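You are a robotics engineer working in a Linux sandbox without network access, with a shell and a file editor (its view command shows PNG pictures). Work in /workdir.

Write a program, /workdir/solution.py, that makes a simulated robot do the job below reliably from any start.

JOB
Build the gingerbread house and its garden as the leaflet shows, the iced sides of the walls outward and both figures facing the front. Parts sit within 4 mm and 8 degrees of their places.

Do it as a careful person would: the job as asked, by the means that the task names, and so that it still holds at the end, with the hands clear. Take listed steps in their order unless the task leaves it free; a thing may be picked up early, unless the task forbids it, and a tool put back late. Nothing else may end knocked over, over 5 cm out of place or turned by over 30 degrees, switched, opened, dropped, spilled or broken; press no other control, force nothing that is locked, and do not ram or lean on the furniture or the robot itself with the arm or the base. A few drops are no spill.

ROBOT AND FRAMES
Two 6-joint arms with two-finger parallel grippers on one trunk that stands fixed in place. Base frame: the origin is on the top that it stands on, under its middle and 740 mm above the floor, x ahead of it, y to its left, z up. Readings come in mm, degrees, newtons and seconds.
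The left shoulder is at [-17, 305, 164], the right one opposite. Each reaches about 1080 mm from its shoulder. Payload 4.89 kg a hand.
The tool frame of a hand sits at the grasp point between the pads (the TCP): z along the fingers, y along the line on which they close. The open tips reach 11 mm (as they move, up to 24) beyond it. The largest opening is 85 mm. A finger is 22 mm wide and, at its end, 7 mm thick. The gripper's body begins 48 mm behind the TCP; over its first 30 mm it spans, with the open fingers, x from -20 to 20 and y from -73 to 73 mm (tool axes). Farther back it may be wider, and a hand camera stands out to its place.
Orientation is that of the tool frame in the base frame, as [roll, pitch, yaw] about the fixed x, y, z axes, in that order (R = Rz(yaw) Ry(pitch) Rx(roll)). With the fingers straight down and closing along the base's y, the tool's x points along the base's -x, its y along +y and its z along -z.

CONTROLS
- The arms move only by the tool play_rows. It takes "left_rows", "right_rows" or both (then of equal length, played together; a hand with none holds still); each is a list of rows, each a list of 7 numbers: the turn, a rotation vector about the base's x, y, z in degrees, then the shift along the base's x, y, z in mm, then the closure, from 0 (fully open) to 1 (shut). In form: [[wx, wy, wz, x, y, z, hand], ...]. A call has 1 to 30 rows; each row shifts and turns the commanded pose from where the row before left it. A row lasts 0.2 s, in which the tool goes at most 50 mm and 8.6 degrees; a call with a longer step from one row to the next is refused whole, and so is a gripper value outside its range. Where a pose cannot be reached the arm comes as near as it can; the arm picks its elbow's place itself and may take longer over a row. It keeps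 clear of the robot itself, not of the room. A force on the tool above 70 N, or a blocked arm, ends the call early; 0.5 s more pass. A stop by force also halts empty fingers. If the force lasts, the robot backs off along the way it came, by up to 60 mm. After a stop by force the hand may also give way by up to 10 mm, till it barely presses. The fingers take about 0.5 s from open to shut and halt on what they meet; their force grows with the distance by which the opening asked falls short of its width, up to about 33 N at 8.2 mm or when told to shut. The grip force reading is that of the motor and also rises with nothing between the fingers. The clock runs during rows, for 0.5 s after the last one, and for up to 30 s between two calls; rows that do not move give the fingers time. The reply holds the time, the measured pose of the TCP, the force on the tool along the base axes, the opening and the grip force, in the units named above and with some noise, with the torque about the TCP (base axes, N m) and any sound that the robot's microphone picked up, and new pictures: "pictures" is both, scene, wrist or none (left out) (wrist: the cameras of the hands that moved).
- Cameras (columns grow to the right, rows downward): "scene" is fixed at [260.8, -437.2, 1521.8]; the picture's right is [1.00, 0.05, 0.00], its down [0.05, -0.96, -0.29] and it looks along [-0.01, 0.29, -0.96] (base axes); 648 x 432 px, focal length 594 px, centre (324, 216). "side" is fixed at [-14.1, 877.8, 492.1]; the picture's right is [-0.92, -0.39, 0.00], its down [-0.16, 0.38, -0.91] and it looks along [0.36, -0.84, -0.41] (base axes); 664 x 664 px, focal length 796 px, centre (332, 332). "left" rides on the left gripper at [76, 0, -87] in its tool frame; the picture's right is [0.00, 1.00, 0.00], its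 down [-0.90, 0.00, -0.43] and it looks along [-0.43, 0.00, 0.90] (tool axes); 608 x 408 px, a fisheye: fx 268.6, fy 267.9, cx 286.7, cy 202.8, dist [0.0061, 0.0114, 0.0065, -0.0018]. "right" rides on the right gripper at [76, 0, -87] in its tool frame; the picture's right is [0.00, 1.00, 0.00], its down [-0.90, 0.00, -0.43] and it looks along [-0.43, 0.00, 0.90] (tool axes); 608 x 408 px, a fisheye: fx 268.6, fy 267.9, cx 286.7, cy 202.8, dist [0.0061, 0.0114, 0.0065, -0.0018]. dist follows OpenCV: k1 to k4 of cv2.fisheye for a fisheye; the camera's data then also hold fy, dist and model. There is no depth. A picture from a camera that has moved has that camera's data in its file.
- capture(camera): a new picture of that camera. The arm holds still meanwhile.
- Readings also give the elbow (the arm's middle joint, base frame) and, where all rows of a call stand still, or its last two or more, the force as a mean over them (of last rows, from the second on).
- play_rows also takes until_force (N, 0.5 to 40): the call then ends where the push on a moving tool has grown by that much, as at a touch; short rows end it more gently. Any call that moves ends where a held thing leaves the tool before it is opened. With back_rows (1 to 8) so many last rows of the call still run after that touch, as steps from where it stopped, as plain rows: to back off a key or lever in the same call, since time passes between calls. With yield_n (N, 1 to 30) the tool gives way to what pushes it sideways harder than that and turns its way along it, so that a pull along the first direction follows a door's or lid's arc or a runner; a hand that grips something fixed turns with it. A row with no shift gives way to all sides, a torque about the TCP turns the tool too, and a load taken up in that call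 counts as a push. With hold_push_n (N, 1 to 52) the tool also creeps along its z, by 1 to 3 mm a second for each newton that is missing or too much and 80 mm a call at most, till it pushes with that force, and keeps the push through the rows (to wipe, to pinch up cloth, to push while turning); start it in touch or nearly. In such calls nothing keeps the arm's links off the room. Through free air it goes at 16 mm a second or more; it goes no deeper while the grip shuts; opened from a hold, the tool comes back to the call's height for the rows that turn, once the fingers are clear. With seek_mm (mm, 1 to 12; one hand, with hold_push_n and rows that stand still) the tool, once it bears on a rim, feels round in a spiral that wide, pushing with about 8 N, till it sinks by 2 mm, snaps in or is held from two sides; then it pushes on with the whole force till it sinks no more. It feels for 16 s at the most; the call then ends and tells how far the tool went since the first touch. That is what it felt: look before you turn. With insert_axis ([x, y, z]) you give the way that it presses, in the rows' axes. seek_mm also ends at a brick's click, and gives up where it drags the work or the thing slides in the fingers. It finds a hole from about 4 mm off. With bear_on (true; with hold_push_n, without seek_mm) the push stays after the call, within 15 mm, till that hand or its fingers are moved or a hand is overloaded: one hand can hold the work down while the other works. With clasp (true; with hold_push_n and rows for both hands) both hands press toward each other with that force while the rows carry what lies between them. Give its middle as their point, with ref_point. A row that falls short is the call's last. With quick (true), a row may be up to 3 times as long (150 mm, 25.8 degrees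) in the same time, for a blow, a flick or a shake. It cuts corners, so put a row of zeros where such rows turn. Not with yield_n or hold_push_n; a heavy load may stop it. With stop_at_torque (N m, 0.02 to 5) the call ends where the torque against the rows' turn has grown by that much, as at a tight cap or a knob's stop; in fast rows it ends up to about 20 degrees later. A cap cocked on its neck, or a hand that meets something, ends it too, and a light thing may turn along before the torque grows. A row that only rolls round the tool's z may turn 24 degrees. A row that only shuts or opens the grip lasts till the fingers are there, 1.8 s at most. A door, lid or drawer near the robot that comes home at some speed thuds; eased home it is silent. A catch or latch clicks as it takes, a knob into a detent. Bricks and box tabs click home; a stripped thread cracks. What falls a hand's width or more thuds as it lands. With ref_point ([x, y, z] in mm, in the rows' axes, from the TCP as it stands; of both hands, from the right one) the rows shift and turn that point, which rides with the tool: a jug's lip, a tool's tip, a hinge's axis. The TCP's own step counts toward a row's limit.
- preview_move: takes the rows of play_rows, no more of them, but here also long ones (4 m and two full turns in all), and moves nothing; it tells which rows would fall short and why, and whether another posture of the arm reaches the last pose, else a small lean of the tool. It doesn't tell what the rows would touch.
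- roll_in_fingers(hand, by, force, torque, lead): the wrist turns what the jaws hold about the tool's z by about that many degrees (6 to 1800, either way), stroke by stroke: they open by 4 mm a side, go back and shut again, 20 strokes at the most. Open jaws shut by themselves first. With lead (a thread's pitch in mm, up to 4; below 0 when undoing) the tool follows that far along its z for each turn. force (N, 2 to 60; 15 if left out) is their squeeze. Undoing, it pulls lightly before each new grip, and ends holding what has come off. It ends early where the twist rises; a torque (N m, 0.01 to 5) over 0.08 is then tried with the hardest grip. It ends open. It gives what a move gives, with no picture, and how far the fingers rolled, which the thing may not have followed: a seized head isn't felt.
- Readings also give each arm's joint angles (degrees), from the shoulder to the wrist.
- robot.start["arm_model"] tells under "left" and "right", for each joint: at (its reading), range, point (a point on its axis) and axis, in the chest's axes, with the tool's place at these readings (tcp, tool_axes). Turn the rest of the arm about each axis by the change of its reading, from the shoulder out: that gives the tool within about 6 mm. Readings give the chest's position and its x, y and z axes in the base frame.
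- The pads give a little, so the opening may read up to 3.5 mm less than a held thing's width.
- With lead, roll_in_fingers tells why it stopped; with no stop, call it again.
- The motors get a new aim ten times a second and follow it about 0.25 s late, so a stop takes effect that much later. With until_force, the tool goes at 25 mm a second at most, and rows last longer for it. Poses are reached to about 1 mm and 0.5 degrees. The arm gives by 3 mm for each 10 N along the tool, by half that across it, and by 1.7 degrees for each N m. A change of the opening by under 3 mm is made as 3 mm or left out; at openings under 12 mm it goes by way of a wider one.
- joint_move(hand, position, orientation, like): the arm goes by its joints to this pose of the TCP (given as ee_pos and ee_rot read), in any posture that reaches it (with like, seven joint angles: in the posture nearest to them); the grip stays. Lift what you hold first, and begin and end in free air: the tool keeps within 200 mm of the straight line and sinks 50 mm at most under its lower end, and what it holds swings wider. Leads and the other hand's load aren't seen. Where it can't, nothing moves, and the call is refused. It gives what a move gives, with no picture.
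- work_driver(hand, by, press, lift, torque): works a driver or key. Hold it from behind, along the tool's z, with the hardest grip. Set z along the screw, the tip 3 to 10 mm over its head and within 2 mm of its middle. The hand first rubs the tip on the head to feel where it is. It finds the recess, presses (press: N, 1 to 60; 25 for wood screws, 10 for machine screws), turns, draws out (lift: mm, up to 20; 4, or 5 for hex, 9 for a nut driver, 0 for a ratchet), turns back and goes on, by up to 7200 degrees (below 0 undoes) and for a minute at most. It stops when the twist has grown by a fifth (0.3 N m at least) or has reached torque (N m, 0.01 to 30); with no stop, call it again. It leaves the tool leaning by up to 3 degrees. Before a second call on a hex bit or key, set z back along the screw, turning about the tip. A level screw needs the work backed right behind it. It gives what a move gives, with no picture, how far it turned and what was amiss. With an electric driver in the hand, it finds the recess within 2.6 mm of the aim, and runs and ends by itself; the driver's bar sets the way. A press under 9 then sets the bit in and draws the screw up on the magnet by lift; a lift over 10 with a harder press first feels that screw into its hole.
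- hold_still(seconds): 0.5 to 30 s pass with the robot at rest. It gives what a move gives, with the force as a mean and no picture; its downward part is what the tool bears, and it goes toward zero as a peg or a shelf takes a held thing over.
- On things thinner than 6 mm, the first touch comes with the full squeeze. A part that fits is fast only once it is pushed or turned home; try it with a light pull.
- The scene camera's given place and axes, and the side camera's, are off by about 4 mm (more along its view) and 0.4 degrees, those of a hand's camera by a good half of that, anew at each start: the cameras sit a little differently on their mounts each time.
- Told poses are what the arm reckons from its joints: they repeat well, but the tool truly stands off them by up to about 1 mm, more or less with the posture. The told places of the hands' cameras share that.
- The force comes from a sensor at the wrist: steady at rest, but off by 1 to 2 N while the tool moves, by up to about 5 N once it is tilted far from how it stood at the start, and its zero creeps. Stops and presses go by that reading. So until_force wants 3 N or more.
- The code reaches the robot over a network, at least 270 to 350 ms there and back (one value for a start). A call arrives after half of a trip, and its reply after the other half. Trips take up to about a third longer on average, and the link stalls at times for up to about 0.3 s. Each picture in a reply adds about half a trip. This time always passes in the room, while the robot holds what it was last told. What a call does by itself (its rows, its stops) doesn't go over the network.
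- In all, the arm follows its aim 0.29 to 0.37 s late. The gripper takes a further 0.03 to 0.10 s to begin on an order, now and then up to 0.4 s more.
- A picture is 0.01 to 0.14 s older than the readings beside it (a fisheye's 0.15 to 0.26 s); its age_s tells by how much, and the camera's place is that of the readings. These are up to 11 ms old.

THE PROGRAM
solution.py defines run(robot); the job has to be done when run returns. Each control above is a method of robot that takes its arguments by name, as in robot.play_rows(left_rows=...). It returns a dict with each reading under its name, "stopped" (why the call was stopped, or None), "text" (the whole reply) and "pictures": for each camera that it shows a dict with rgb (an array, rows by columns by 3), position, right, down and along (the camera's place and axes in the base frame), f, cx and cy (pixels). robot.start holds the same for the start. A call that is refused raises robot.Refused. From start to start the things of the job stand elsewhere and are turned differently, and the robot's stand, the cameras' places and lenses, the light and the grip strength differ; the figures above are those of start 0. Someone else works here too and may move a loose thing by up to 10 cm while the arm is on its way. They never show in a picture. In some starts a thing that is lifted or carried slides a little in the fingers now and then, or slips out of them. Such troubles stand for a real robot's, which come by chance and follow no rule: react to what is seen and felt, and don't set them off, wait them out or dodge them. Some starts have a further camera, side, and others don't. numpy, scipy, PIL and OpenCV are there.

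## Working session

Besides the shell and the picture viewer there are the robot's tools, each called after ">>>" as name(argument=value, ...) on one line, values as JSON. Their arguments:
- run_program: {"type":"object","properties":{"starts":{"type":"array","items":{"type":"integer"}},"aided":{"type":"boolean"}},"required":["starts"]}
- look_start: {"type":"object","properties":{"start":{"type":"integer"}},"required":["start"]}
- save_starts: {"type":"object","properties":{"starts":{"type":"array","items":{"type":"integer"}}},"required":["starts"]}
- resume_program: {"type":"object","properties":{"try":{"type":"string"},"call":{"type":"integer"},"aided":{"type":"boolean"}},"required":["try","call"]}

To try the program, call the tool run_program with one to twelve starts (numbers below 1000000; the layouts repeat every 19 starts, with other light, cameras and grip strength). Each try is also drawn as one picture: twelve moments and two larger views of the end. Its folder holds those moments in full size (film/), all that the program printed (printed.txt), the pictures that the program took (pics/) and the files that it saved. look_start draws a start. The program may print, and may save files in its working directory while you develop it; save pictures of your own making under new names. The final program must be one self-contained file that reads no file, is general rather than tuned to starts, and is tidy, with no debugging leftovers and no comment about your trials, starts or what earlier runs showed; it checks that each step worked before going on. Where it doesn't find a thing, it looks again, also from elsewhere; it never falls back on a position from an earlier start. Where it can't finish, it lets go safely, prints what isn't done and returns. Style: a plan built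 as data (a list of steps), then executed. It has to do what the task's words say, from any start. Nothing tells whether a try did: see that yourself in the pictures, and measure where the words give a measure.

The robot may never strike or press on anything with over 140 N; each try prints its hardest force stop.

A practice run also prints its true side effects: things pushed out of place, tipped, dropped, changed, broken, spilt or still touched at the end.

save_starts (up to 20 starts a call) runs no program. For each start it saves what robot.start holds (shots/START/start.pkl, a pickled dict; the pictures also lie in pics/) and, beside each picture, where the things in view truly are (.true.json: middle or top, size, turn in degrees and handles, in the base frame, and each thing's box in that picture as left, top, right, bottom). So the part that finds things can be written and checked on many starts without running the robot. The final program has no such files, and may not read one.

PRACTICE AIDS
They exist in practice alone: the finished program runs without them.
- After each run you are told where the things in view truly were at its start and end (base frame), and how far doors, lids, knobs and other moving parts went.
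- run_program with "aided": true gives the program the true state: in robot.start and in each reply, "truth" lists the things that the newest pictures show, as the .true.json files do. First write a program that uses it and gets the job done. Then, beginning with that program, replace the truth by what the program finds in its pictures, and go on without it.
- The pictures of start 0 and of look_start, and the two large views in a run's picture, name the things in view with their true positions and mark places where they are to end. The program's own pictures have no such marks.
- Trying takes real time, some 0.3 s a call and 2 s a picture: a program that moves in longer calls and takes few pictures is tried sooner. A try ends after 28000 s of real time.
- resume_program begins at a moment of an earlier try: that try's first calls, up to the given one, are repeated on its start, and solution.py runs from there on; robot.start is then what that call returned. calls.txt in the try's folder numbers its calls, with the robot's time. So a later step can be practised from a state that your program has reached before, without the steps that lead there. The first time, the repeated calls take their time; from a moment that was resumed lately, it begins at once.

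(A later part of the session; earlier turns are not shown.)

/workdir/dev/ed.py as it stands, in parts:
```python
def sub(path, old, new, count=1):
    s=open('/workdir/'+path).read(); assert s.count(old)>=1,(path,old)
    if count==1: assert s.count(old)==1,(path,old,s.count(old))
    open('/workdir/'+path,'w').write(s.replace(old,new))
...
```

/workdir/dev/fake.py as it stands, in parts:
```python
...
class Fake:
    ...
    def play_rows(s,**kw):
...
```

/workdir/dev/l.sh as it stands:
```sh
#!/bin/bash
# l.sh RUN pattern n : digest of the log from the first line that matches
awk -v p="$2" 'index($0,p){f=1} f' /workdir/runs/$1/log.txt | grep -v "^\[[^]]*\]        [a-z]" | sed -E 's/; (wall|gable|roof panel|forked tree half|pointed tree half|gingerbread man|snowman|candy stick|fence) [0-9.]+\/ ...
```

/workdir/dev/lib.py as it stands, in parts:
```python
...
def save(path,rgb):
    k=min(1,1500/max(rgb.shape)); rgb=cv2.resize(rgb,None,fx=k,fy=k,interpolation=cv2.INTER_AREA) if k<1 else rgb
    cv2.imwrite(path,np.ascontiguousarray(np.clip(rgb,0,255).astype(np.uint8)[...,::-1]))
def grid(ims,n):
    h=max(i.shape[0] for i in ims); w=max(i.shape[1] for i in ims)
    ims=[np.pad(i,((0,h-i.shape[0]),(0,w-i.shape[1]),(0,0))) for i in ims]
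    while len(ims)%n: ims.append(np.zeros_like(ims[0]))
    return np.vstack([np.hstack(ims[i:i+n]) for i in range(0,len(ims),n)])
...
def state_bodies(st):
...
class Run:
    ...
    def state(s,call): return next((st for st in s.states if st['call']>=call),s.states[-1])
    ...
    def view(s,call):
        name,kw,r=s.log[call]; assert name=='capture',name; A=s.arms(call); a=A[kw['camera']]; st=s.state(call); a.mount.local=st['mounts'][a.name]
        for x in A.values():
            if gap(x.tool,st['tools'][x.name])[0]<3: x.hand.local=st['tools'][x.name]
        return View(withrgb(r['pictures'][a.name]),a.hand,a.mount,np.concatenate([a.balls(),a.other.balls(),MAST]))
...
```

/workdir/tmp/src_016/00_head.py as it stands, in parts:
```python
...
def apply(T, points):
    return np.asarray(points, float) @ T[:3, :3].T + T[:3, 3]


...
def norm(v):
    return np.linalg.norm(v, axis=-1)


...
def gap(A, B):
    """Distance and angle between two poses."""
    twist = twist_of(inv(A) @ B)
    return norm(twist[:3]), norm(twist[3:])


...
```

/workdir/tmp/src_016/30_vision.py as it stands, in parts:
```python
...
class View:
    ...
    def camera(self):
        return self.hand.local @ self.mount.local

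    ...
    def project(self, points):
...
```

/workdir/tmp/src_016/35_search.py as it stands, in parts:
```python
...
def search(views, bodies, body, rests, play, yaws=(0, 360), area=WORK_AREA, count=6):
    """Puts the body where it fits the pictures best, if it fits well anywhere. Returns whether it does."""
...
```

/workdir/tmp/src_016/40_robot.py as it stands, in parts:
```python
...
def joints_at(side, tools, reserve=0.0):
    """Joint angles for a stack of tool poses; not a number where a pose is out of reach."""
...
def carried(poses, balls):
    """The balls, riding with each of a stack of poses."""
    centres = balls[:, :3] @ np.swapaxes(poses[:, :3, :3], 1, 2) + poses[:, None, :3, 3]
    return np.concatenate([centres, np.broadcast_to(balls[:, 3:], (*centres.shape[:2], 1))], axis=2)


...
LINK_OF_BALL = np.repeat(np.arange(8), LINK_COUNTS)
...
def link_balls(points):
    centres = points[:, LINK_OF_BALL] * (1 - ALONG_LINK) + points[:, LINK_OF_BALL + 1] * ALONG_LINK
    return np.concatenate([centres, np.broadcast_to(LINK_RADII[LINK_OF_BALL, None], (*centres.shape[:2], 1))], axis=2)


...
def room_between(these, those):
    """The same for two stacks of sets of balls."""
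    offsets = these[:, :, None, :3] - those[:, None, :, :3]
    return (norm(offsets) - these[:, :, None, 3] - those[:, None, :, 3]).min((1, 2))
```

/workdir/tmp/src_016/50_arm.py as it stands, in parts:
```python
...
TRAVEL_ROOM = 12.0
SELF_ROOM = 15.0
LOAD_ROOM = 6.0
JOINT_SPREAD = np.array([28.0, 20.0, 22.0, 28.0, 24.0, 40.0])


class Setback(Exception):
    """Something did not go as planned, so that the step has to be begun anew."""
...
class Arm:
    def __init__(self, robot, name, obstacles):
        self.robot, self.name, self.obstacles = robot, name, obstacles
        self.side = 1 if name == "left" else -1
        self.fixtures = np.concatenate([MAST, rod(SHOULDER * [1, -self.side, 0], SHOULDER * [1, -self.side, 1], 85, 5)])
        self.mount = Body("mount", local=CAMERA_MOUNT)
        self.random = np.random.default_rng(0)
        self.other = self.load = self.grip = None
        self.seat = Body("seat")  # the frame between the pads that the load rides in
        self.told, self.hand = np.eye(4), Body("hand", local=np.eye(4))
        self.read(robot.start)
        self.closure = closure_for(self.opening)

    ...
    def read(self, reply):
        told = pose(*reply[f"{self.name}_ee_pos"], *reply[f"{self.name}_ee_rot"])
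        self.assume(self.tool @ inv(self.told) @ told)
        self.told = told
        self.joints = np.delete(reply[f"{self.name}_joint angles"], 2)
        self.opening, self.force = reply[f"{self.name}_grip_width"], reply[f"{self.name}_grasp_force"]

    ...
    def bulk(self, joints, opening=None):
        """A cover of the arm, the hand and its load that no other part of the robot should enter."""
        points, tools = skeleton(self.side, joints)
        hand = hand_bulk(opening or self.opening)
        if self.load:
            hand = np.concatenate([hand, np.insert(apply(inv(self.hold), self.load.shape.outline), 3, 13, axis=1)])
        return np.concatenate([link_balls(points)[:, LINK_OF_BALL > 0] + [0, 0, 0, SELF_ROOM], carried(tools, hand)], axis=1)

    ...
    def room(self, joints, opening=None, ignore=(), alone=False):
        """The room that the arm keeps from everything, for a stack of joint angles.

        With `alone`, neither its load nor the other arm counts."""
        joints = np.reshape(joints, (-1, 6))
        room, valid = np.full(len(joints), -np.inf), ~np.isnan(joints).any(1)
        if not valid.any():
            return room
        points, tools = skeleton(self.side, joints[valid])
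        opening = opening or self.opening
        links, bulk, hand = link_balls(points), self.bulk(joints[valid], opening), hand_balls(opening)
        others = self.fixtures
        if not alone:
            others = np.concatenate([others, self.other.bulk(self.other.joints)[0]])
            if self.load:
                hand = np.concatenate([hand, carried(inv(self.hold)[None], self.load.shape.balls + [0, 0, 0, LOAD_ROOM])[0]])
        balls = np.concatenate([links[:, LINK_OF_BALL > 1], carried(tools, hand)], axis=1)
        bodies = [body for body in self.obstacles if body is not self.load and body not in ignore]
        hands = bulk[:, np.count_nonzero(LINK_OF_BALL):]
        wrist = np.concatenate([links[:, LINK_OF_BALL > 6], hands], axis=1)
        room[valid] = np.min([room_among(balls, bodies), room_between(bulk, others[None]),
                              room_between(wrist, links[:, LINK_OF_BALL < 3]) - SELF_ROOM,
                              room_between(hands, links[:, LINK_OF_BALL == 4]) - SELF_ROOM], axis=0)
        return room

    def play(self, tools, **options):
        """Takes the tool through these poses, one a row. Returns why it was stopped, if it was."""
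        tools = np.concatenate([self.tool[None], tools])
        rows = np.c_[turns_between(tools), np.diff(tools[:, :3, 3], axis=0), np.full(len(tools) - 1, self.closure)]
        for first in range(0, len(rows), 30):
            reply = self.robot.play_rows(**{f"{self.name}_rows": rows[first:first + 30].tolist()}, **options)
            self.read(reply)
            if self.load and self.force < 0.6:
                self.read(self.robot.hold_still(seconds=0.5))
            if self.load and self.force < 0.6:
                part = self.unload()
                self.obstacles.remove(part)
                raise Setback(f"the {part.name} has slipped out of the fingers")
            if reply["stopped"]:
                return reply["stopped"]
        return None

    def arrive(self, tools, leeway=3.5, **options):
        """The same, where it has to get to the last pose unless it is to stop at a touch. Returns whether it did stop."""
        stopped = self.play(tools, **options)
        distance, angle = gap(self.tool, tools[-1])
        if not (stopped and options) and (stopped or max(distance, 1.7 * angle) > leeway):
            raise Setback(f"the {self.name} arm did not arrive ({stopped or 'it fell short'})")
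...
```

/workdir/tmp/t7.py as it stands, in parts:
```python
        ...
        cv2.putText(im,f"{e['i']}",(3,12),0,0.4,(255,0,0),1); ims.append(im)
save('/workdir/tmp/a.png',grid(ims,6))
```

```bash
cd /workdir; export OMP_NUM_THREADS=1; cat dev/ed.py; python3 - <<'EOF'
exec(open('/workdir/dev/ed.py').read())
p='src/50_arm.py'
sub(p,'''SELF_ROOM = 15.0
''','''SELF_ROOM = 15.0
LINK_ROOM = np.c_[np.zeros((len(LINK_OF_BALL), 3)), np.where(LINK_OF_BALL < 4, 2, 1) * SELF_ROOM]
SNAG_ROOM = 10.0  # degrees kept from a posture that the robot would not take
''')
sub(p,"SHOULDER * [1, -self.side, 1], 85, 5)])","SHOULDER * [1, -self.side, 1], 112, 5)])")
sub(p,'''        self.other = self.load = self.grip = None
''','''        self.other = self.load = self.grip = None
        self.snags = []
''')
sub(p,"np.concatenate([link_balls(points)[:, LINK_OF_BALL > 0] + [0, 0, 0, SELF_ROOM], carried(tools, hand)], axis=1)","np.concatenate([(link_balls(points) + LINK_ROOM)[:, LINK_OF_BALL > 0], carried(tools, hand)], axis=1)")
sub(p,'''                              room_between(hands, links[:, LINK_OF_BALL == 4]) - SELF_ROOM], axis=0)
''','''                              room_between(hands, links[:, LINK_OF_BALL == 4]) - SELF_ROOM,
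                              *(np.abs(joints[valid] - snag).max(1) - SNAG_ROOM for snag in self.snags)], axis=0)
''')
sub(p,'''            if reply["stopped"]:
                return reply["stopped"]
        return None
''','''            if reply["stopped"]:
                return reply["stopped"]
            misses = [sum(gap(self.tool, tool)) for tool in tools[first:first + 31]]
            if misses[-1] > 15:
                snag = joints_at(self.side, tools[first + min(np.argmin(misses) + 1, len(misses) - 1)])
                self.snags += list(snag[~np.isnan(snag[:, 0])])
                raise Setback(f"the {self.name} arm fell short")
        return None
''')
EOF
W=170 dev/l.sh 016_start6 "STEP" 400 | grep -v "  fit \| fit [0-9]\|felt\|lead" | cut -c1-170 | head -90
```

```text
def sub(path, old, new, count=1):
    s=open('/workdir/'+path).read(); assert s.count(old)>=1,(path,old)
    if count==1: assert s.count(old)==1,(path,old,s.count(old))
    open('/workdir/'+path,'w').write(s.replace(old,new))
def between(path, a, b, new):
    s=open('/workdir/'+path).read(); i=s.index(a); j=s.index(b,i) if b else len(s); open('/workdir/'+path,'w').write(s[:i]+new+s[j:])
[32] STEP orange lol 0
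[36] inspected orange lol [247.1 406.7 52.7 -1.1 1.1 108. ] -> [246.6 406.3 55.1 -3.1 1.4 108.1]
[36] chose orange lol [211.9 158.6 59.4 0. -0. -90.1] cost 3.1
[36] pick left orange lol [246.6 406.3 55.1 -3.1 1.4 108.1] grip 0 tilt 10 tool in part [-1.3 -3.6 15.9 -179.7 13.3 -108.1]
[44] grip 18.5 -> 20.4 3.6
[52] held doubt [stem] True 3 turned 4.4 w 20.4 3.8 on board [-106.2 -33.7 99.2 3.8 -1.9 -59.2]
[55] held [0.2 -0.2 -0.2 0. -0. -0. ] w 20.4 4.0 on board [-107.9 -33.8 79.3 -0.1 0.2 -59.6]
[58] held [0.1 -0.1 -0. 0. -0. -0. ] w 20.4 3.9 on board [-108.1 -33.9 59.7 -0. 0.1 -60.2]
[65] RESULT o lean 2.8 grasps 1 tooltilt 9 d.z 0.16 askew -0.01 true 3 along 2.0 across -0.0 r 2.0
[65] placed orange lol off by [0.7 1.9 0.7 -2.7 1. -0. ]
[65] STEP purple lol 0
[69] inspected purple lol [282.7 -391.4 10.4 79.2 -0.2 -1.1] -> [282. -391.4 10.5 78.4 -0.3 -1.5]
[69] chose purple lol [211.5 -57.5 59.5 0. -0. -90.1] cost 7.1
[69] pick right purple lol [282. -391.4 10.5 78.4 -0.3 -1.5] grip 1 tilt 60 tool in part [0.4 11.6 16. -178.4 18.4 90.5]
[77] stopped: stopped in row 3 (right hand): the held thing left the tool; the commanded pose is now the measured one [-1.0, -0.4, -1.3]
[77] grip 18.5 -> 19.2 0.7
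[79] stopped: stopped in row 3 (right hand): the held thing left the tool; the commanded pose is now the measured one [-0.9, -0.4, -1.3]
[79] grip 17.9 -> 18.8 2.9
[88] held doubt [stem] False 3 turned 0.0 w 18.8 3.2 on board [107.9 -34.4 102. 0.2 -0.1 -104.9]
[90] held doubt [stem] True 4 turned 1.6 w 18.8 3.2 on board [109.3 -34.6 104.4 1.1 1.2 -105.9]
[93] held [0. 0. 0. -0. 0. 0.] w 18.8 3.1 on board [107.7 -33.5 79.1 -0. 0.2 -105.2]
[96] held [0.1 0. 0. 0. -0. -0. ] w 18.8 2.5 on board [108.4 -34.2 58.9 0.1 -0.3 -104.7]
[103] RESULT p lean 1.0 grasps 1 tooltilt 17 d.z 0.30 askew 0.01 true -1 along 1.3 across 0.9 r 1.6
[103] placed purple lol off by [0.9 -1.3 -0. 1.8 1.3 0. ]
[103] STEP orange lol 0
[103] chose orange lol [212. 158.4 59.3 0. -0. -90.2] cost 1.9
[103] pick left orange lol [212.4 156.4 60.1 -2.6 1. -150.2] grip 0 tilt 0 tool in part [-0.3 -0.8 16.3 -179.7 2.8 -104.8]
[112] stopped: stopped in row 3 (left hand): the held thing left the tool; the commanded pose is now the measured one [-0.6, 0.1, 0.2]
[114] grip 17.9 -> 18.4 1.5
[116] grip 17.3 -> 18.0 2.4
[123] held doubt [stem] True 3 turned 2.5 w 18.0 2.0 on board [-108.3 -35.5 103.6 0.7 -2.3 -13.9]
[126] held [0.1 -0. 0. 0. 0. -0. ] w 18.0 2.4 on board [-108.5 -34.2 79.1 0. -0.1 -15.1]
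[129] held [-0. -0. 0. 0. 0. -0.] w 18.0 2.8 on board [-108.1 -34.3 59.5 0. -0.1 -15.1]
[136] RESULT o lean -2.8 grasps 2 tooltilt 1 d.z 0.02 askew 0.01 true 7 along -4.9 across -0.9 r 4.9
[136] placed orange lol off by [-0.5 -4.9 -0.8 7. -0.7 0.1]
[136] STEP purple lol 0
[136] chose purple lol [211.3 -57.5 59.4 0. -0. -90.2] cost 2.2
[136] pick right purple lol [210.7 -56. 59.4 1.8 1.3 164.9] grip 0 tilt 0 tool in part [-0.4 0.5 16.3 -179.7 2.2 135.1]
[144] grip 18.5 -> 19.9 2.9
[151] held doubt [stem] False 3 turned 0.0 w 19.9 2.4 on board [107.9 -33.1 101.9 0.1 0. -165.2]
[153] held doubt [stem] True 4 turned 2.9 w 19.9 2.4 on board [108.7 -34.1 103.6 -1.1 -2.6 -165.8]
[156] held [0. 0. 0. -0. 0. 0.] w 19.9 2.8 on board [107.9 -33.7 79.7 0.1 0. -165. ]
[159] held [-0. -0. -0.1 0. -0. -0. ] w 19.9 2.8 on board [108. -34.6 58.9 0. -0.1 -165. ]
[166] RESULT p lean 1.8 grasps 2 tooltilt 1 d.z -0.01 askew -0.01 true -1 along 4.9 across 2.1 r 5.4
[166] placed purple lol off by [5. -1.9 -0.4 2.7 7.2 -0.2]
[166] STEP orange lol 0
[166] chose orange lol [212. 158.7 59.4 -0. 0. -90.2] cost 2.0
[166] pick left orange lol [207.4 160.5 58.7 7. -0.7 -105.1] grip 0 tilt 0 tool in part [0.2 2. 16.2 179.3 -7. -89.9]
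[169] SETBACK the orange lol is not where it was
[185] survey lost []
[185] STEP orange lol 1
[189] inspected orange lol [207.3 160.4 59. 7. -0.7 -105.2] -> [207.4 160.7 59. 6.6 0. -105. ]
[189] chose orange lol [212.1 158.7 59.7 -0. 0. -90.1] cost 2.1
[189] pick left orange lol [207.4 160.7 59. 6.6 0. -105. ] grip 0 tilt 0 tool in part [-0. 1.9 16.3 -178.3 6.4 105.1]
[197] grip 18.5 -> 19.2 0.7
[199] stopped: stopped in row 3 (left hand): the held thing left the tool; the commanded pose is now the measured one [-0.3, 0.1, 0.9]
[199] grip 17.9 -> 18.8 1.1
[201] grip 17.3 -> 18.8 2.0
[209] held doubt [stem] True 3 turned 3.6 w 18.4 2.2 on board [-109.5 -34.8 102.9 -3.3 1.3 149.1]
[212] held [0. -0. -0. 0. 0. -0.] w 18.4 2.1 on board [-107.5 -33.9 80. -0.3 0.3 150.2]
[215] held [0. -0. -0. 0. -0. -0.] w 18.4 2.3 on board [-108.2 -34. 59.1 -0. -0.2 150.2]
[222] RESULT o lean 0.0 grasps 3 tooltilt 5 d.z 0.07 askew -0.05 true 0 along -0.6 across -0.3 r 0.6
[222] placed orange lol off by [-0.4 0.5 -0.1 -0.7 -0.6 -0. ]
[222] STEP purple lol 0
[222] chose purple lol [211.6 -57.4 59.7 -0. -0. -90.1] cost 2.3
[222] pick right purple lol [212.2 -52.1 59.3 2.7 7.2 104.8] grip 0 tilt 0 tool in part [-2. 0.8 16.2 -179.2 7.6 165.4]
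[230] grip 18.5 -> 20.4 4.0
[237] held doubt [stem] False 3 turned 0.0 w 20.4 3.6 on board [107.7 -33.6 101.3 -0.2 0.3 -179.6]
[239] held doubt [stem] True 4 turned 0.4 w 20.4 3.6 on board [108.9 -34.1 102.6 0.2 0.5 -179.8]
[242] held [0.1 -0. -0. 0. 0. -0. ] w 19.9 3.4 on board [108.7 -34.9 80. 0.2 0.1 179.7]
[245] held [0.1 -0. -0. 0. 0. -0. ] w 20.4 3.0 on board [107.5 -33.7 59. -0.2 -0.3 -179.8]
[252] RESULT p lean -1.8 grasps 3 tooltilt 8 d.z 0.15 askew -0.01 true -1 along -3.1 across 1.8 r 3.6
[252] placed purple lol off by [-2.6 2.5 -0.4 -3.6 -3.6 0.1]
[252] STEP left fence 0
[252] chose left fence [155.8 147. 12. 0. 0. -90.2] cost 5.0
[252] pick left fence [196.9 -300.8 8.1 0. 0.2 -90. ] grip 0 tilt 0 tool in part [0. -0. 40.9 180. 0. -0. ]
[261] grip 6.5 -> 6.8 1.8
[263] grip 6.45 -> 6.8 2.9
[268] held doubt [-0.5 -0.1 -0.8 0. 0.7 0.3] w 6.8 3.2 on board [-96.2 -90.2 50.5 0.1 -1. 179.7]
[271] held [0.1 -0. -0. 0.1 0. -0.1] w 6.8 3.3 on board [-96. -89.7 27.9 0.1 0.1 179.8]
[274] held [0.1 0.1 -0. 0. 0.2 -0. ] w 6.8 3.5 on board [-96.6 -90. 11.9 -0.3 -0.2 -179.8]
[278] placed left fence off by [0.5 -0.1 0.1 0.2 0.1 0.6]
[278] STEP right fence 0
[278] chose right fence [155.6 -45.6 11.9 0. 0. -90.1] cost 7.4
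[278] pick right fence [196.6 397.7 8.2 0. -0.1 -89.4] grip 2 tilt 12 tool in part [0. 1.6 31.6 -180. 12. 90. ]
[287] grip 70.0 -> 71.5 3.2
[292] held doubt [-0. 0.2 -0.4 -0.6 -0.9 -0.5] w 71.5 3.5 on board [96.7 -90.8 50.7 -1.2 -0.4 0.9]
[295] held [-0. 0. 0. -0.1 -0. 0.1] w 71.5 4.0 on board [96.5 -89.8 28.2 0.2 -0.2 -0.3]
[298] held [-0.2 -0.1 0.6 -0.1 2. 0.1] w 71.5 3.8 on board [95.8 -89.4 11.8 2.2 -0.2 0.1]
[302] placed right fence off by [-0.4 0.1 -0.1 0.1 -0. 0.1]
```

```bash
cd /workdir; export OMP_NUM_THREADS=1; python3 - <<'EOF'
exec(open('/workdir/dev/lib.py').read())
R=Run('016_start6')
for a,b in((110,134),(195,220)):
  for i in range(a,b):
    name,kw,r=R.log[i]
    if 'left_rows' in kw: print(i,len(kw['left_rows']),r['left_ee_pos'],'w',r['left_grip_width'],r['left_grasp_force'],'F',r['left_ft_force'],'T',r['left_wrist_torque'],'cmd %.1f'%np.interp(kw['left_rows'][-1][6],[0,.5,.7,.9,1],[85.2,42.4,25.1,8.9,0]),(r['stopped'] or '')[:20],[l[:100] for l in r['text'].splitlines() if 'ound' in l])
print(R.log[199][2]['text'][:600])
EOF
cat runs/016_start6/printed.txt | tail -5
```

```text
110 6 [211.7, 155.4, 110.9] w 30.0 0.1 F [-0.2, 0.2, 0.5] T [-0.01, -0.03, 0.05] cmd 30.0  []
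111 11 [212.8, 154.5, 73.9] w 30.0 0.1 F [-0.3, 0.0, 0.0] T [0.0, -0.05, 0.04] cmd 30.0  []
112 3 [212.7, 154.2, 73.1] w 18.4 0.1 F [-0.6, 0.1, 0.2] T [0.0, -0.09, 0.04] cmd 18.5 stopped in row 3 (le []
113 3 [212.7, 154.1, 73.2] w 30.4 0.0 F [-0.9, 0.1, 0.1] T [-0.01, -0.13, 0.03] cmd 30.0  []
114 3 [212.7, 154.1, 73.2] w 18.4 1.5 F [-0.6, 0.1, 0.7] T [0.0, -0.07, 0.03] cmd 17.9  []
115 3 [212.7, 154.1, 73.1] w 30.0 0.0 F [-0.3, 0.1, 0.3] T [0.01, -0.04, 0.04] cmd 30.0  []
116 3 [212.7, 154.1, 73.2] w 18.0 2.4 F [-0.5, 0.0, 0.3] T [0.02, -0.09, 0.04] cmd 17.3  []
117 8 [212.6, 154.5, 108.2] w 18.0 2.4 F [-0.5, 0.1, -0.4] T [-0.01, -0.07, 0.05] cmd 17.3  []
118 15 [211.8, 158.3, 117.7] w 18.0 2.0 F [-0.8, 0.2, -0.8] T [-0.03, -0.11, 0.04] cmd 17.3  []
124 10 [213.2, 157.9, 93.5] w 18.0 2.4 F [0.0, -0.1, 0.0] T [0.02, -0.02, 0.06] cmd 17.3  []
127 9 [213.2, 157.6, 73.6] w 18.0 2.8 F [-0.4, 0.0, 0.3] T [0.02, -0.06, 0.03] cmd 17.3  []
130 6 [211.6, 158.9, 73.2] w 18.0 2.3 F [-0.4, 0.0, 0.2] T [0.01, -0.08, 0.03] cmd 17.3  []
131 3 [211.6, 158.9, 73.2] w 21.6 0.1 F [-0.6, 0.1, 0.3] T [0.0, -0.1, 0.03] cmd 21.7  []
132 3 [211.6, 158.9, 73.2] w 24.8 0.0 F [-0.6, 0.0, 0.3] T [0.01, -0.11, 0.03] cmd 24.8  []
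133 3 [211.6, 158.9, 73.1] w 30.8 0.1 F [-0.4, 0.0, 0.4] T [0.01, -0.07, 0.03] cmd 30.0  []
195 6 [206.6, 161.7, 110.0] w 30.0 0.1 F [-0.5, -0.4, 0.5] T [0.07, -0.08, 0.04] cmd 30.0  []
196 11 [207.1, 161.4, 73.7] w 30.0 0.1 F [-0.7, 0.0, 0.6] T [0.0, -0.11, 0.03] cmd 30.0  []
197 3 [207.1, 161.3, 73.7] w 19.2 0.7 F [-0.4, 0.0, 0.5] T [0.03, -0.06, 0.05] cmd 18.5  []
198 3 [207.1, 161.3, 73.7] w 30.0 0.1 F [-0.2, 0.0, 0.5] T [0.02, -0.03, 0.05] cmd 30.0  []
199 3 [207.1, 161.3, 73.8] w 18.8 1.1 F [-0.3, 0.1, 0.9] T [0.02, -0.03, 0.04] cmd 17.9 stopped in row 3 (le []
200 3 [207.1, 161.3, 73.8] w 30.4 0.1 F [-0.2, -0.1, 0.7] T [0.03, -0.02, 0.03] cmd 30.0  []
201 3 [207.1, 161.3, 73.8] w 18.8 2.0 F [-0.4, -0.2, 0.6] T [0.05, -0.06, 0.04] cmd 17.3  []
202 8 [207.0, 161.6, 108.3] w 18.4 1.9 F [-0.3, 0.1, -0.9] T [-0.01, -0.05, 0.01] cmd 17.3  []
203 30 [210.3, 160.9, 115.6] w 18.4 2.2 F [-0.3, -0.1, -0.4] T [0.0, -0.06, 0.04] cmd 17.3  []
204 12 [210.8, 161.7, 118.2] w 18.4 2.2 F [-0.6, -0.2, -0.8] T [0.03, -0.12, 0.03] cmd 17.3  []
210 10 [212.1, 159.2, 95.0] w 18.4 2.1 F [-0.5, -0.1, 0.1] T [0.04, -0.08, 0.03] cmd 17.3  []
213 9 [212.2, 159.7, 74.0] w 18.4 2.3 F [-0.7, 0.3, 0.8] T [-0.01, -0.1, 0.05] cmd 17.3  []
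216 6 [212.2, 159.7, 73.9] w 18.4 2.1 F [-0.3, 0.1, 1.3] T [0.01, -0.03, 0.03] cmd 17.3  []
217 3 [212.2, 159.7, 73.9] w 22.1 0.1 F [-0.4, 0.5, -0.2] T [-0.06, -0.06, 0.03] cmd 21.7  []
218 3 [212.2, 159.7, 73.9] w 25.2 0.0 F [-0.5, -0.1, -0.2] T [0.04, -0.07, 0.04] cmd 24.8  []
219 3 [212.2, 159.7, 73.9] w 30.0 0.0 F [-0.3, 0.1, -0.3] T [-0.01, -0.05, 0.04] cmd 30.0  []
time: 624.3
left_ee_pos: [207.1, 161.3, 73.8]
left_ee_rot: [179.8, 0.1, -0.4]
left_ft_force: [-0.3, 0.1, 0.9]
left_mean force: [-0.29, -0.01, 0.71]
left_wrist_torque: [0.02, -0.03, 0.04]
left_grip_width: 18.8
left_grasp_force: 1.1
left_joint angles: [33.4, -18.7, 0.0, 148.4, 129.8, 89.8, -146.9]
left_elbow: [-56.9, 489.1, 566.9]
right_ee_pos: [326.9, 0.8, 377.0]
right_ee_rot: [180.0, -13.2, 0.1]
right_ft_force: [-0.3, -0.7, 0.0]
right_mean force: [-0.14, -0.57, -0.13]
right_wrist_torque: [0.09, -0.02, 0.01]
right_grip_width: 23.2
right_grasp_force: 0.1
right_joint angles: [46.7, -5.3, 0.0, 93.
```

View /workdir/runs/016_start6/film.png

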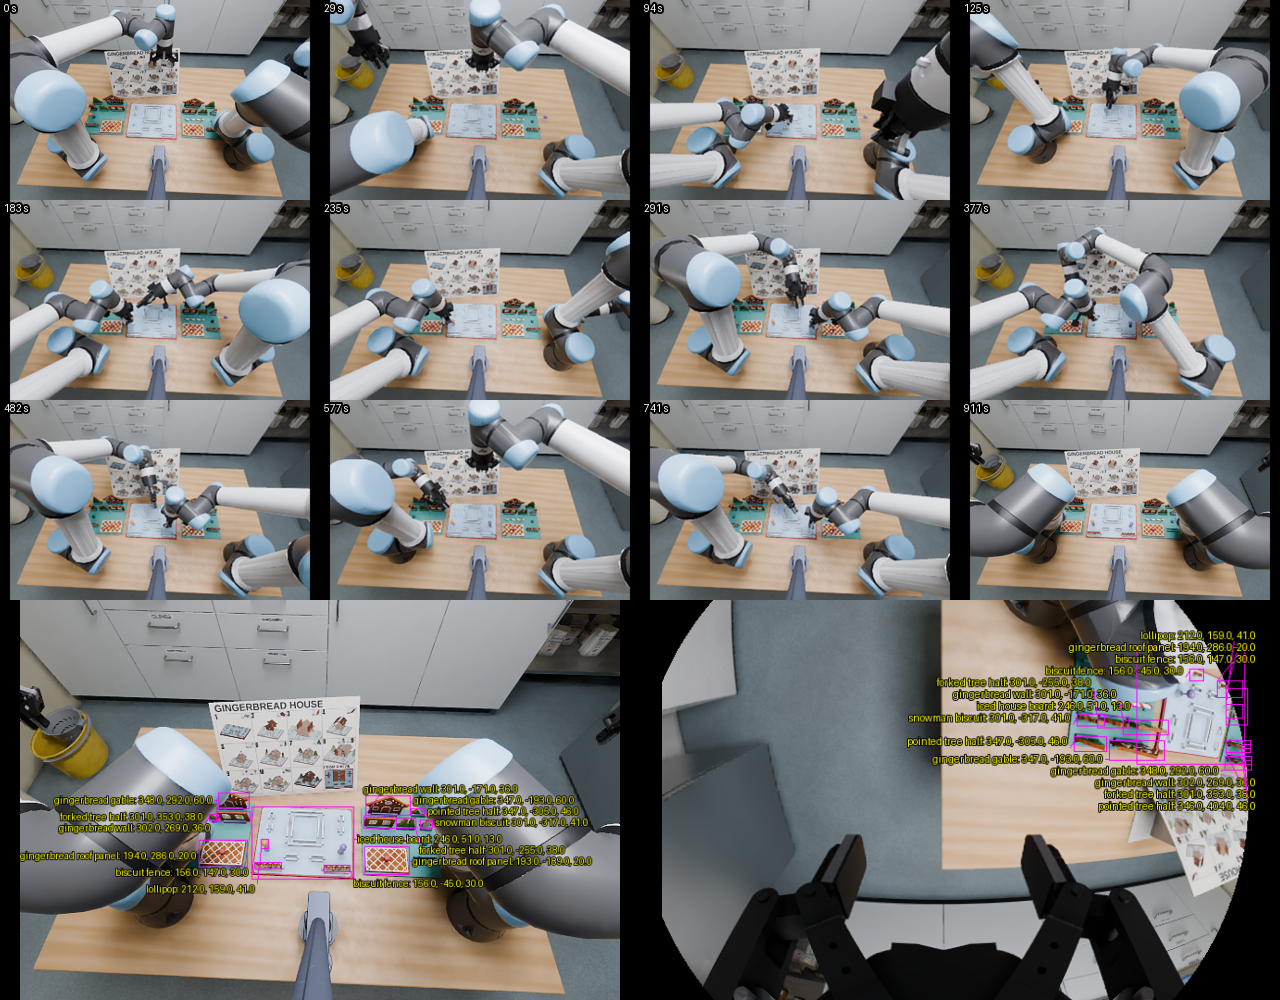

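```bash
cd /workdir; export OMP_NUM_THREADS=1; python3 - <<'EOF'
import glob,re
for d in sorted(glob.glob('runs/016_*')):
    seq={'orange':[],'purple':[]}; cur=None
    for l in open(d+'/log.txt'):
        m=re.search(r'pick (left|right) (\w+) lollipop.*grip (\d) tilt (\d+)',l)
        if m: cur=[f'|{m[1][0]}g{m[3]}']; seq[m[2]].append(cur)
        elif ' pick ' in l: cur=None
        m=re.search(r'grip ([\d.]+) -> ([\d.]+) ([\d.]+)',l)
        if m and cur is not None: cur.append(f'{m[1]}>{m[2]}/{m[3]}')
    print(d[9:],' || '.join(' '.join(' '.join(c) for c in seq[k]) for k in seq))
EOF
```

```text
start0 |lg1 18.5>20.1/3.2 |lg0 18.5>20.1/3.5 |lg0 18.5>20.4/3.6 || |lg1 18.5>20.7/5.2 |rg1 18.5>19.6/3.7 |lg0 18.5>20.1/3.9 |lg0 18.5>20.1/3.5
start17 |lg1 18.5>20.5/4.0 |lg0 18.5>20.5/2.9 |lg0 18.5>20.5/3.1 || |rg0 18.5>18.9/0.6 17.9>18.9/1.5 17.3>18.4/2.3 |lg0 18.5>19.2/1.0 17.9>18.9/1.7 17.3>18.9/3.5 |lg0 17.9>18.9/1.8 17.3>18.4/2.3
start20 |lg2 18.5>20.8/5.1 |lg1 |lg1 |lg1 |lg1 |lg1 |lg1 |lg1 |lg0 |lg1 |lg1 |lg1 |lg1 |lg1 |lg1 || 
start21 |lg0 17.9>18.4/0.9 17.3>18.4/2.4 |lg0 18.5>19.2/1.1 17.9>19.2/2.9 |lg0 |lg0 |lg0 |lg0 |lg0 || |rg1 18.5>21.2/9.1 21.7>23.2/0.7 |rg0 18.5>20.0/4.1 |rg0 18.5>20.0/3.6 |rg0 17.9>18.8/1.9 17.3>18.8/3.2
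start23 |rg2 18.5>21.2/5.9 21.7>21.2/5.6 |lg0 18.5>20.0/2.4 |lg0 18.5>20.0/3.5 || |rg1 18.5>20.0/4.0 |lg0 18.5>20.0/3.2 |lg0 18.5>20.4/4.0
start26 |rg2 18.5>20.8/5.4 |lg0 17.9>18.5/2.3 |lg0 |lg0 18.5>18.8/0.7 17.9>18.8/1.8 17.3>18.5/2.2 || |rg2 18.5>20.8/5.3 |rg1 18.5>19.5/3.8 |rg0 18.5>19.5/3.0 |rg0 18.5>19.5/3.5
start30 |lg0 18.5>20.0/4.1 |lg0 18.5>19.7/3.9 |lg0 18.5>20.3/3.4 |lg0 18.5>20.3/4.1 || |lg1 18.5>20.9/5.8 21.7>20.9/5.9 |rg0 18.5>20.0/3.4 |rg0 18.5>20.3/4.3
start32 |lg1 18.5>20.8/5.9 |lg1 18.5>20.0/3.1 |lg0 18.5>20.0/2.0 |lg0 18.5>20.0/2.1 || |rg1 18.5>20.8/5.9 |rg0 18.5>20.0/3.4 |rg0 18.5>20.0/2.4
start33 |lg0 18.5>19.5/3.5 |lg0 18.5>20.5/4.3 |lg0 18.5>20.1/4.6 || |rg0 18.5>20.5/3.6 |lg0 18.5>20.5/4.5 |lg0 18.5>20.5/3.7
start35 |lg0 18.5>19.1/0.7 17.9>19.1/2.2 |lg0 18.5>19.7/3.1 |lg0 18.5>19.7/2.8 || |lg1 18.5>20.9/3.4 |rg0 18.5>20.0/3.4 |rg0 18.5>19.7/3.0
start6 |lg0 18.5>20.4/3.6 |lg0 17.9>18.4/1.5 17.3>18.0/2.4 |lg0 |lg0 18.5>19.2/0.7 17.9>18.8/1.1 17.3>18.8/2.0 || |rg1 18.5>19.2/0.7 17.9>18.8/2.9 |rg0 18.5>19.9/2.9 |rg0 18.5>20.4/4.0
start9  || 
```

```bash
cd /workdir; export OMP_NUM_THREADS=1; cat > dev/z.py <<'EOF'
exec(open('/workdir/dev/lib.py').read())
# z.py RUN:name:call,call,... : zoomed crops round a part, no overlay
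ims=[]
for arg in sys.argv[1:]:
    if '=' in arg: continue
    run,name,calls=arg.split(':'); R=Run(run); size=float(next((a[2:] for a in sys.argv if a.startswith('s=')),45))
    for part in calls.split(','):
      for c in range(int(part.split('-')[0]),int(part.split('-')[-1])+1):
        if R.log[c][0]!='capture': continue
        v=R.view(c); B=[b for b in state_bodies(R.state(c)) if name in b.name]
        if not B: continue
        P=apply(B[0].world,B[0].shape.middle); p=v.project(P[None])[0]; s=268*size/norm(P-v.camera[:3,3]); k=300/(2*s)
        im=cv2.warpAffine(v.rgb.astype(np.float32),np.array([[k,0,150-k*p[0]],[0,k,150-k*p[1]]]),(300,300),flags=cv2.INTER_CUBIC); im=np.clip(im,0,255).astype(np.uint8)
        cv2.putText(im,f'{run[-3:]} {c}',(3,14),0,0.5,(255,0,0),1); ims.append(im)
save('/workdir/tmp/a.png',grid(ims,5))
EOF
python3 dev/z.py 016_start6:orange:47-52,119-123,134-135,169,205-209,220-222 s=40
```

```text
(no output)
```

View /workdir/tmp/a.png

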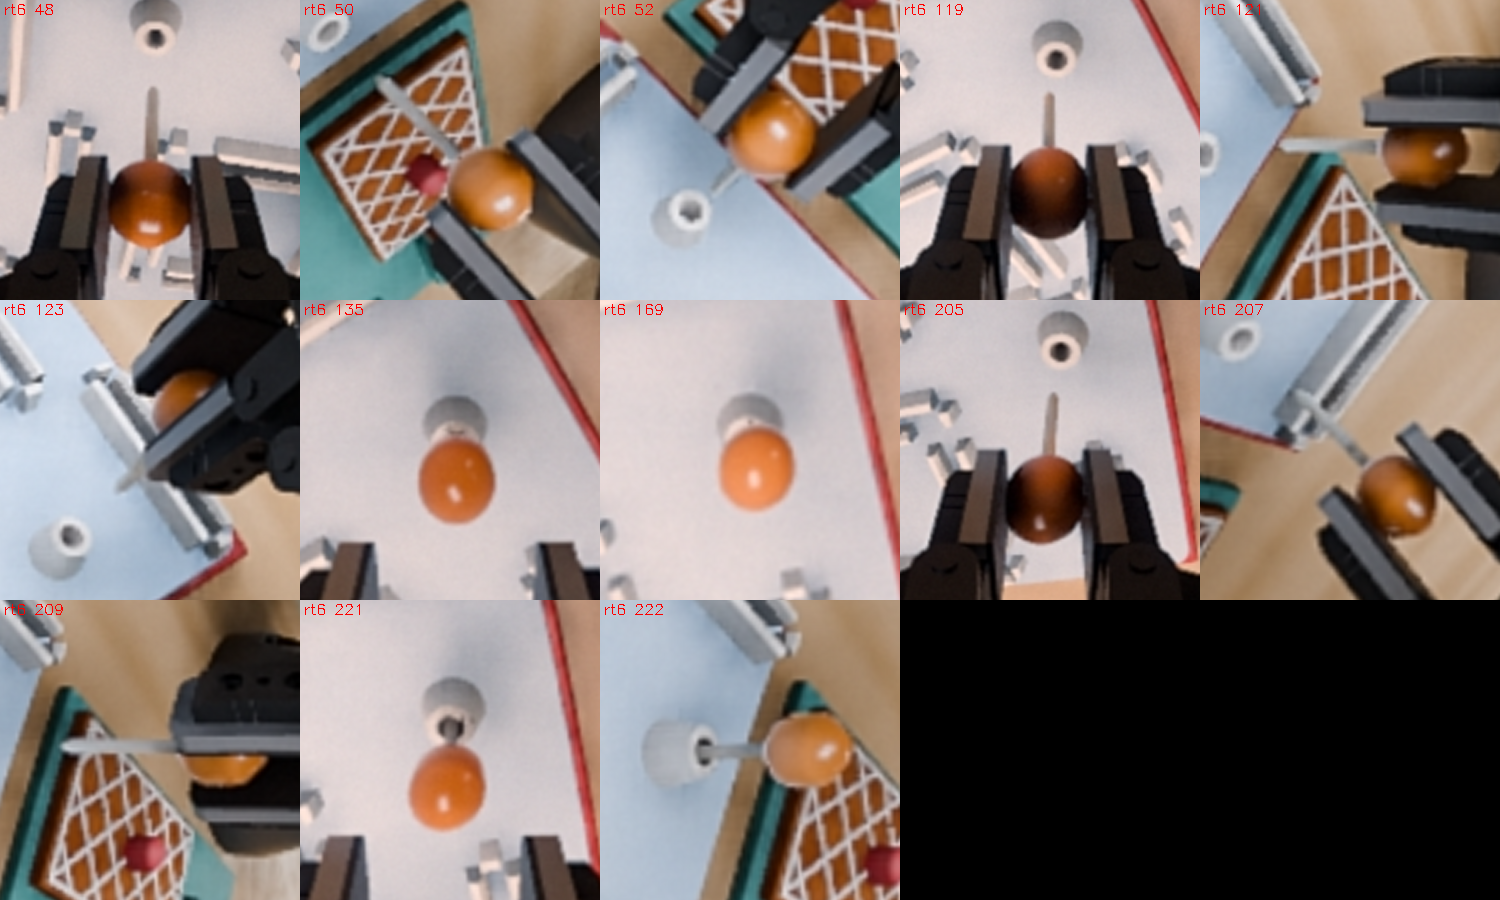

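```bash
cd /workdir; cat > solution.py <<'EOF'
import numpy as np
def closure_for(opening):
    return float(np.interp(opening, [0, 8.9, 25.1, 42.4, 85.2], [1, 0.9, 0.7, 0.5, 0]))
def run(robot):
    s = robot.start
    h = 'left' if s['left_ee_pos'][2] < s['right_ee_pos'][2] else 'right'
    def go(*ops):
        r = robot.play_rows(**{h + '_rows': [[0] * 6 + [closure_for(o)] for o in ops]})
        return f"{r[h + '_grip_width']}/{r[h + '_grasp_force']}"
    out = []
    for k in range(10):
        go(30, 30, 30); a = go(21.7, 21.7, 21.7); out.append(a + '>' + go(18.5, 18.5, 18.5))
    print('A', *out); out = []
    for k in range(8):
        go(30, 30, 30); a = go(23, 23, 23); out.append(go(18.5, 18.5, 18.5))
    print('B', *out); out = []
    for k in range(14):
        go(30, 30, 30); out.append(go(18.5, 18.5, 18.5))
    print('C', *out)
    go(30, 30, 30)
EOF
grep -n "grip 1[78]" runs/016_start21/log.txt | head -3; grep -n "grip 1[78]" runs/016_start17/log.txt | head -4; sed -n 110,114p runs/016_start6/calls.txt | cut -c1-150
```

```text
21:[47 p14 t169]    grip 17.9 -> 18.4 0.9
22:[49 p14 t172]    grip 17.3 -> 18.4 2.4
49:[85 p28 t267]    grip 18.5 -> 21.2 9.1
20:[45 p14 t158]    grip 18.5 -> 20.5 4.0
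67:[104 p36 t336]    grip 18.5 -> 18.9 0.6
68:[106 p36 t340]    grip 17.9 -> 18.9 1.5
70:[108 p36 t344]    grip 17.3 -> 18.4 2.3
110 348.2 s play_rows
111 351.4 s play_rows
112 353.6 s play_rows
113 355.4 s play_rows
114 357.1 s play_rows
```

>>> resume_program(try="016_start6", call=111)

```text
start 6: the program ran to its end; ended at 495 s after 83 calls; force stops 0; side effects: none; picture: runs/017_start6/film.png
truly, at the start (base frame, mm): iced house board middle [246.0, 51.0, 13.0], turned -90.0 degrees; gingerbread gable middle [348.0, 292.0, 60.0], turned -89.0 degrees; gingerbread gable middle [347.0, -193.0, 60.0], turned -90.0 degrees; gingerbread wall middle [302.0, 269.0, 36.0], turned -89.0 degrees; gingerbread wall middle [301.0, -171.0, 36.0], turned -90.0 degrees; forked tree half middle [301.0, 353.0, 38.0], turned -89.0 degrees; forked tree half middle [301.0, -255.0, 38.0], turned -90.0 degrees; pointed tree half middle [346.0, 404.0, 46.0], turned -89.0 degrees; pointed tree half middle [347.0, -305.0, 46.0], turned -90.0 degrees; gingerbread man middle [300.0, 415.0, 40.0], turned -89.0 degrees; snowman biscuit middle [301.0, -317.0, 41.0], turned -90.0 degrees; biscuit fence middle [196.0, 398.0, 26.0], turned -89.0 degrees; biscuit fence middle [197.0, -301.0, 26.0], turned -90.0 degrees; gingerbread roof panel middle [194.0, 286.0, 20.0], turned -89.0 degrees; lollipop middle [248.0, 406.0, 37.0], turned -89.0 degrees; gingerbread roof panel middle [193.0, -189.0, 20.0], turned -90.0 degrees
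truly, at the end (base frame, mm): iced house board middle [246.0, 51.0, 13.0], turned -90.0 degrees; gingerbread gable middle [348.0, 292.0, 60.0], turned -89.0 degrees; gingerbread gable middle [347.0, -193.0, 60.0], turned -90.0 degrees; gingerbread wall middle [302.0, 269.0, 36.0], turned -89.0 degrees; gingerbread wall middle [301.0, -171.0, 36.0], turned -90.0 degrees; forked tree half middle [301.0, 353.0, 38.0], turned -89.0 degrees; forked tree half middle [301.0, -255.0, 38.0], turned -90.0 degrees; pointed tree half middle [346.0, 404.0, 46.0], turned -89.0 degrees; pointed tree half middle [347.0, -305.0, 46.0], turned -90.0 degrees; gingerbread man middle [300.0, 415.0, 40.0], turned -89.0 degrees; snowman biscuit middle [301.0, -317.0, 41.0], turned -90.0 degrees; biscuit fence middle [196.0, 398.0, 26.0], turned -89.0 degrees; biscuit fence middle [197.0, -301.0, 26.0], turned -90.0 degrees; gingerbread roof panel middle [194.0, 286.0, 20.0], turned -89.0 degrees; lollipop middle [212.0, 156.0, 41.0], turned 12.0 degrees; gingerbread roof panel middle [193.0, -189.0, 20.0], turned -90.0 degrees
A 22.1/0.1>18.8/0.1 21.6/0.0>18.8/1.0 22.1/0.1>18.8/0.5 22.1/0.0>18.8/0.4 22.1/0.1>18.8/0.1 22.1/0.1>18.8/0.0 22.1/0.2>18.8/0.0 22.1/0.0>18.8/0.2 22.1/0.0>18.8/0.1 22.1/0.2>18.8/0.1
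B 18.8/0.1 18.8/0.1 18.8/0.1 18.8/0.0 18.8/0.0 18.8/0.1 18.8/0.0 18.8/0.1
C 18.8/0.1 18.8/0.1 18.8/0.0 18.8/0.0 18.8/0.1 18.8/0.1 18.8/0.1 18.8/0.1 18.8/0.0 18.8/0.2 18.8/0.2 18.8/0.1 18.8/0.0 18.8/0.1
```

```bash
cd /workdir; cat > solution.py <<'EOF'
import numpy as np
def closure_for(opening):
    return float(np.interp(opening, [0, 8.9, 25.1, 42.4, 85.2], [1, 0.9, 0.7, 0.5, 0]))
def run(robot):
    s = robot.start
    h = 'left' if s['left_ee_pos'][2] < s['right_ee_pos'][2] else 'right'
    def go(*ops):
        r = robot.play_rows(**{h + '_rows': [[0] * 6 + [closure_for(o)] for o in ops]})
        return f"{r[h + '_grip_width']}/{r[h + '_grasp_force']}"
    out = []
    for c in np.arange(20.6, 16.5, -0.4):
        go(26, 26, 26); out.append(f'{c:.1f}>' + go(c, c, c))
    print('A', *out)
    go(30, 30, 30)
EOF
```

```text
(no output)
```

>>> resume_program(try="016_start6", call=111)

```text
start 6: the program ran to its end; ended at 392 s after 23 calls; force stops 0; side effects: none; picture: runs/018_start6/film.png
truly, at the start (base frame, mm): iced house board middle [246.0, 51.0, 13.0], turned -90.0 degrees; gingerbread gable middle [348.0, 292.0, 60.0], turned -89.0 degrees; gingerbread gable middle [347.0, -193.0, 60.0], turned -90.0 degrees; gingerbread wall middle [302.0, 269.0, 36.0], turned -89.0 degrees; gingerbread wall middle [301.0, -171.0, 36.0], turned -90.0 degrees; forked tree half middle [301.0, 353.0, 38.0], turned -89.0 degrees; forked tree half middle [301.0, -255.0, 38.0], turned -90.0 degrees; pointed tree half middle [346.0, 404.0, 46.0], turned -89.0 degrees; pointed tree half middle [347.0, -305.0, 46.0], turned -90.0 degrees; gingerbread man middle [300.0, 415.0, 40.0], turned -89.0 degrees; snowman biscuit middle [301.0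, -317.0, 41.0], turned -90.0 degrees; biscuit fence middle [196.0, 398.0, 26.0], turned -89.0 degrees; biscuit fence middle [197.0, -301.0, 26.0], turned -90.0 degrees; gingerbread roof panel middle [194.0, 286.0, 20.0], turned -89.0 degrees; lollipop middle [248.0, 406.0, 37.0], turned -89.0 degrees; gingerbread roof panel middle [193.0, -189.0, 20.0], turned -90.0 degrees
truly, at the end (base frame, mm): iced house board middle [246.0, 51.0, 13.0], turned -90.0 degrees; gingerbread gable middle [348.0, 292.0, 60.0], turned -89.0 degrees; gingerbread gable middle [347.0, -193.0, 60.0], turned -90.0 degrees; gingerbread wall middle [302.0, 269.0, 36.0], turned -89.0 degrees; gingerbread wall middle [301.0, -171.0, 36.0], turned -90.0 degrees; forked tree half middle [301.0, 353.0, 38.0], turned -89.0 degrees; forked tree half middle [301.0, -255.0, 38.0], turned -90.0 degrees; pointed tree half middle [346.0, 404.0, 46.0], turned -89.0 degrees; pointed tree half middle [347.0, -305.0, 46.0], turned -90.0 degrees; gingerbread man middle [300.0, 415.0, 40.0], turned -89.0 degrees; snowman biscuit middle [301.0, -317.0, 41.0], turned -90.0 degrees; biscuit fence middle [196.0, 398.0, 26.0], turned -89.0 degrees; gingerbread roof panel middle [194.0, 286.0, 20.0], turned -89.0 degrees; lollipop middle [212.0, 157.0, 41.0], turned 12.0 degrees; gingerbread roof panel middle [193.0, -189.0, 20.0], turned -90.0 degrees; lollipop middle [210.0, -56.0, 41.0], turned 151.0 degrees
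A 20.6>20.8/0.1 20.2>20.8/0.0 19.8>20.4/1.1 19.4>20.4/1.8 19.0>20.4/3.1 18.6>18.4/0.1 18.2>18.4/0.1 17.8>18.4/0.5 17.4>18.0/2.1 17.0>18.0/2.6 16.6>18.0/2.8
```

```bash
cd /workdir; cat > dev/grips.py <<'EOF'
import glob,re,sys,collections
S=collections.defaultdict(list)
for d in sorted(glob.glob(f'/workdir/runs/{sys.argv[1]}_*')):
    cur=None
    if not glob.glob(d+'/log.txt'): continue
    for l in open(d+'/log.txt'):
        m=re.search(r'pick (left|right) ([a-z ]+) \[.*grip (\d) tilt (\d+)',l)
        if m: cur=[]; S[m[2].replace('orange ','').replace('purple ','')+' g'+m[3]].append(cur)
        m=re.search(r'grip ([\d.]+) -> ([\d.]+) ([\d.]+)',l)
        if m and cur is not None: cur.append(f'{m[1]}>{m[2]}/{m[3]}')
for k in sorted(S):
    if re.search(sys.argv[2],k): print(k,':',' | '.join(' '.join(c) for c in S[k] if c)[:1100])
EOF
python3 dev/grips.py 014 "roof|stick|g[12]"
```

```text
candy stick g0 : 8.6>9.6/13.3 | 8.6>9.2/17.9 | 8.6>9.3/17.6 | 8.6>9.6/4.2 | 8.6>9.6/6.0 | 8.6>9.7/4.2 | 8.6>9.6/3.8 | 8.6>9.3/12.7 | 8.6>9.5/3.6 | 8.6>8.9/21.4 | 8.6>9.3/13.6 | 8.6>9.3/21.7
fence g2 : 68.8>69.2/1.8 68.2>69.2/3.0
lollipop g1 : 18.5>20.0/4.0 | 18.5>20.8/4.9 | 18.5>19.8/3.7 | 18.5>20.5/4.6 | 18.5>20.5/9.8 | 18.5>20.5/7.4 | 18.5>19.1/1.4 17.9>19.1/3.1 | 18.5>21.1/5.9 | 18.5>20.5/6.5 | 18.5>20.0/4.5 | 18.5>20.8/4.5 | 18.5>19.9/3.2 | 18.5>20.8/7.3 | 18.5>20.1/5.3 | 18.5>20.8/5.7 | 18.5>20.5/3.2 | 18.5>20.8/5.2 | 18.5>21.2/6.3 | 18.5>20.3/2.7 17.9>20.0/4.7 | 18.5>20.1/4.3 | 18.5>20.1/4.3
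lollipop g2 : 18.5>20.8/6.5 | 18.5>20.8/5.7 | 18.5>20.4/5.5 | 18.5>20.8/6.7 | 18.5>21.2/5.6
roof panel g0 : 13.9>16.0/4.4 | 13.9>16.0/6.2 | 13.9>15.7/7.7 | 13.9>16.0/6.5 | 13.9>15.8/5.8 | 13.9>15.5/4.6 | 13.9>15.2/6.4 | 13.9>15.5/5.2 | 13.9>15.1/6.4 | 13.9>15.9/6.5 | 13.9>15.9/8.5 | 13.9>16.1/6.9 | 13.9>16.1/7.8 | 13.9>16.0/6.2 | 13.9>15.5/4.1 | 13.9>15.8/7.2 | 13.9>15.9/5.3 | 13.9>15.9/5.8 | 13.9>15.3/6.4 | 13.9>15.6/5.6 | 13.9>15.9/5.9
roof panel g1 : 13.9>16.0/4.9 | 13.9>15.2/4.8 | 13.9>15.8/4.7
roof panel g2 : 13.9>15.2/6.9
```

```bash
cd /workdir; for r in 00? 010 011 012 013; do python3 dev/grips.py "$r" "stick"; done; python3 - <<'EOF'
import glob,re,collections
F=collections.defaultdict(list)
for d in sorted(glob.glob('/workdir/runs/01[234]_*')):
    for l in open(d+'/log.txt'):
        m=re.search(r'pick (left|right) ([a-z ]+) \[.*grip (\d) tilt (\d+)',l)
        if m: k=m[2]+m[3]
        m=re.search(r'grip ([\d.]+) -> ([\d.]+) ([\d.]+)',l)
        if m: F[k].append(float(m[3]))
for k in sorted(F): print(k,len(F[k]),sorted(F[k])[-4:],end=' ; ')
EOF
```

```text
candy stick g0 : 8.6>9.6/3.1 | 8.6>9.6/4.2 | 8.6>9.6/3.4 | 8.6>9.1/15.5 | 8.6>9.9/3.2 | 8.6>9.2/15.0 | 8.6>9.6/4.9 | 8.6>9.6/6.0 | 8.6>9.5/5.4
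candy stick g1 : 8.6>10.0/4.3Traceback (most recent call last):
  File "<stdin>", line 8, in <module>
NameError: name 'k' is not defined
```

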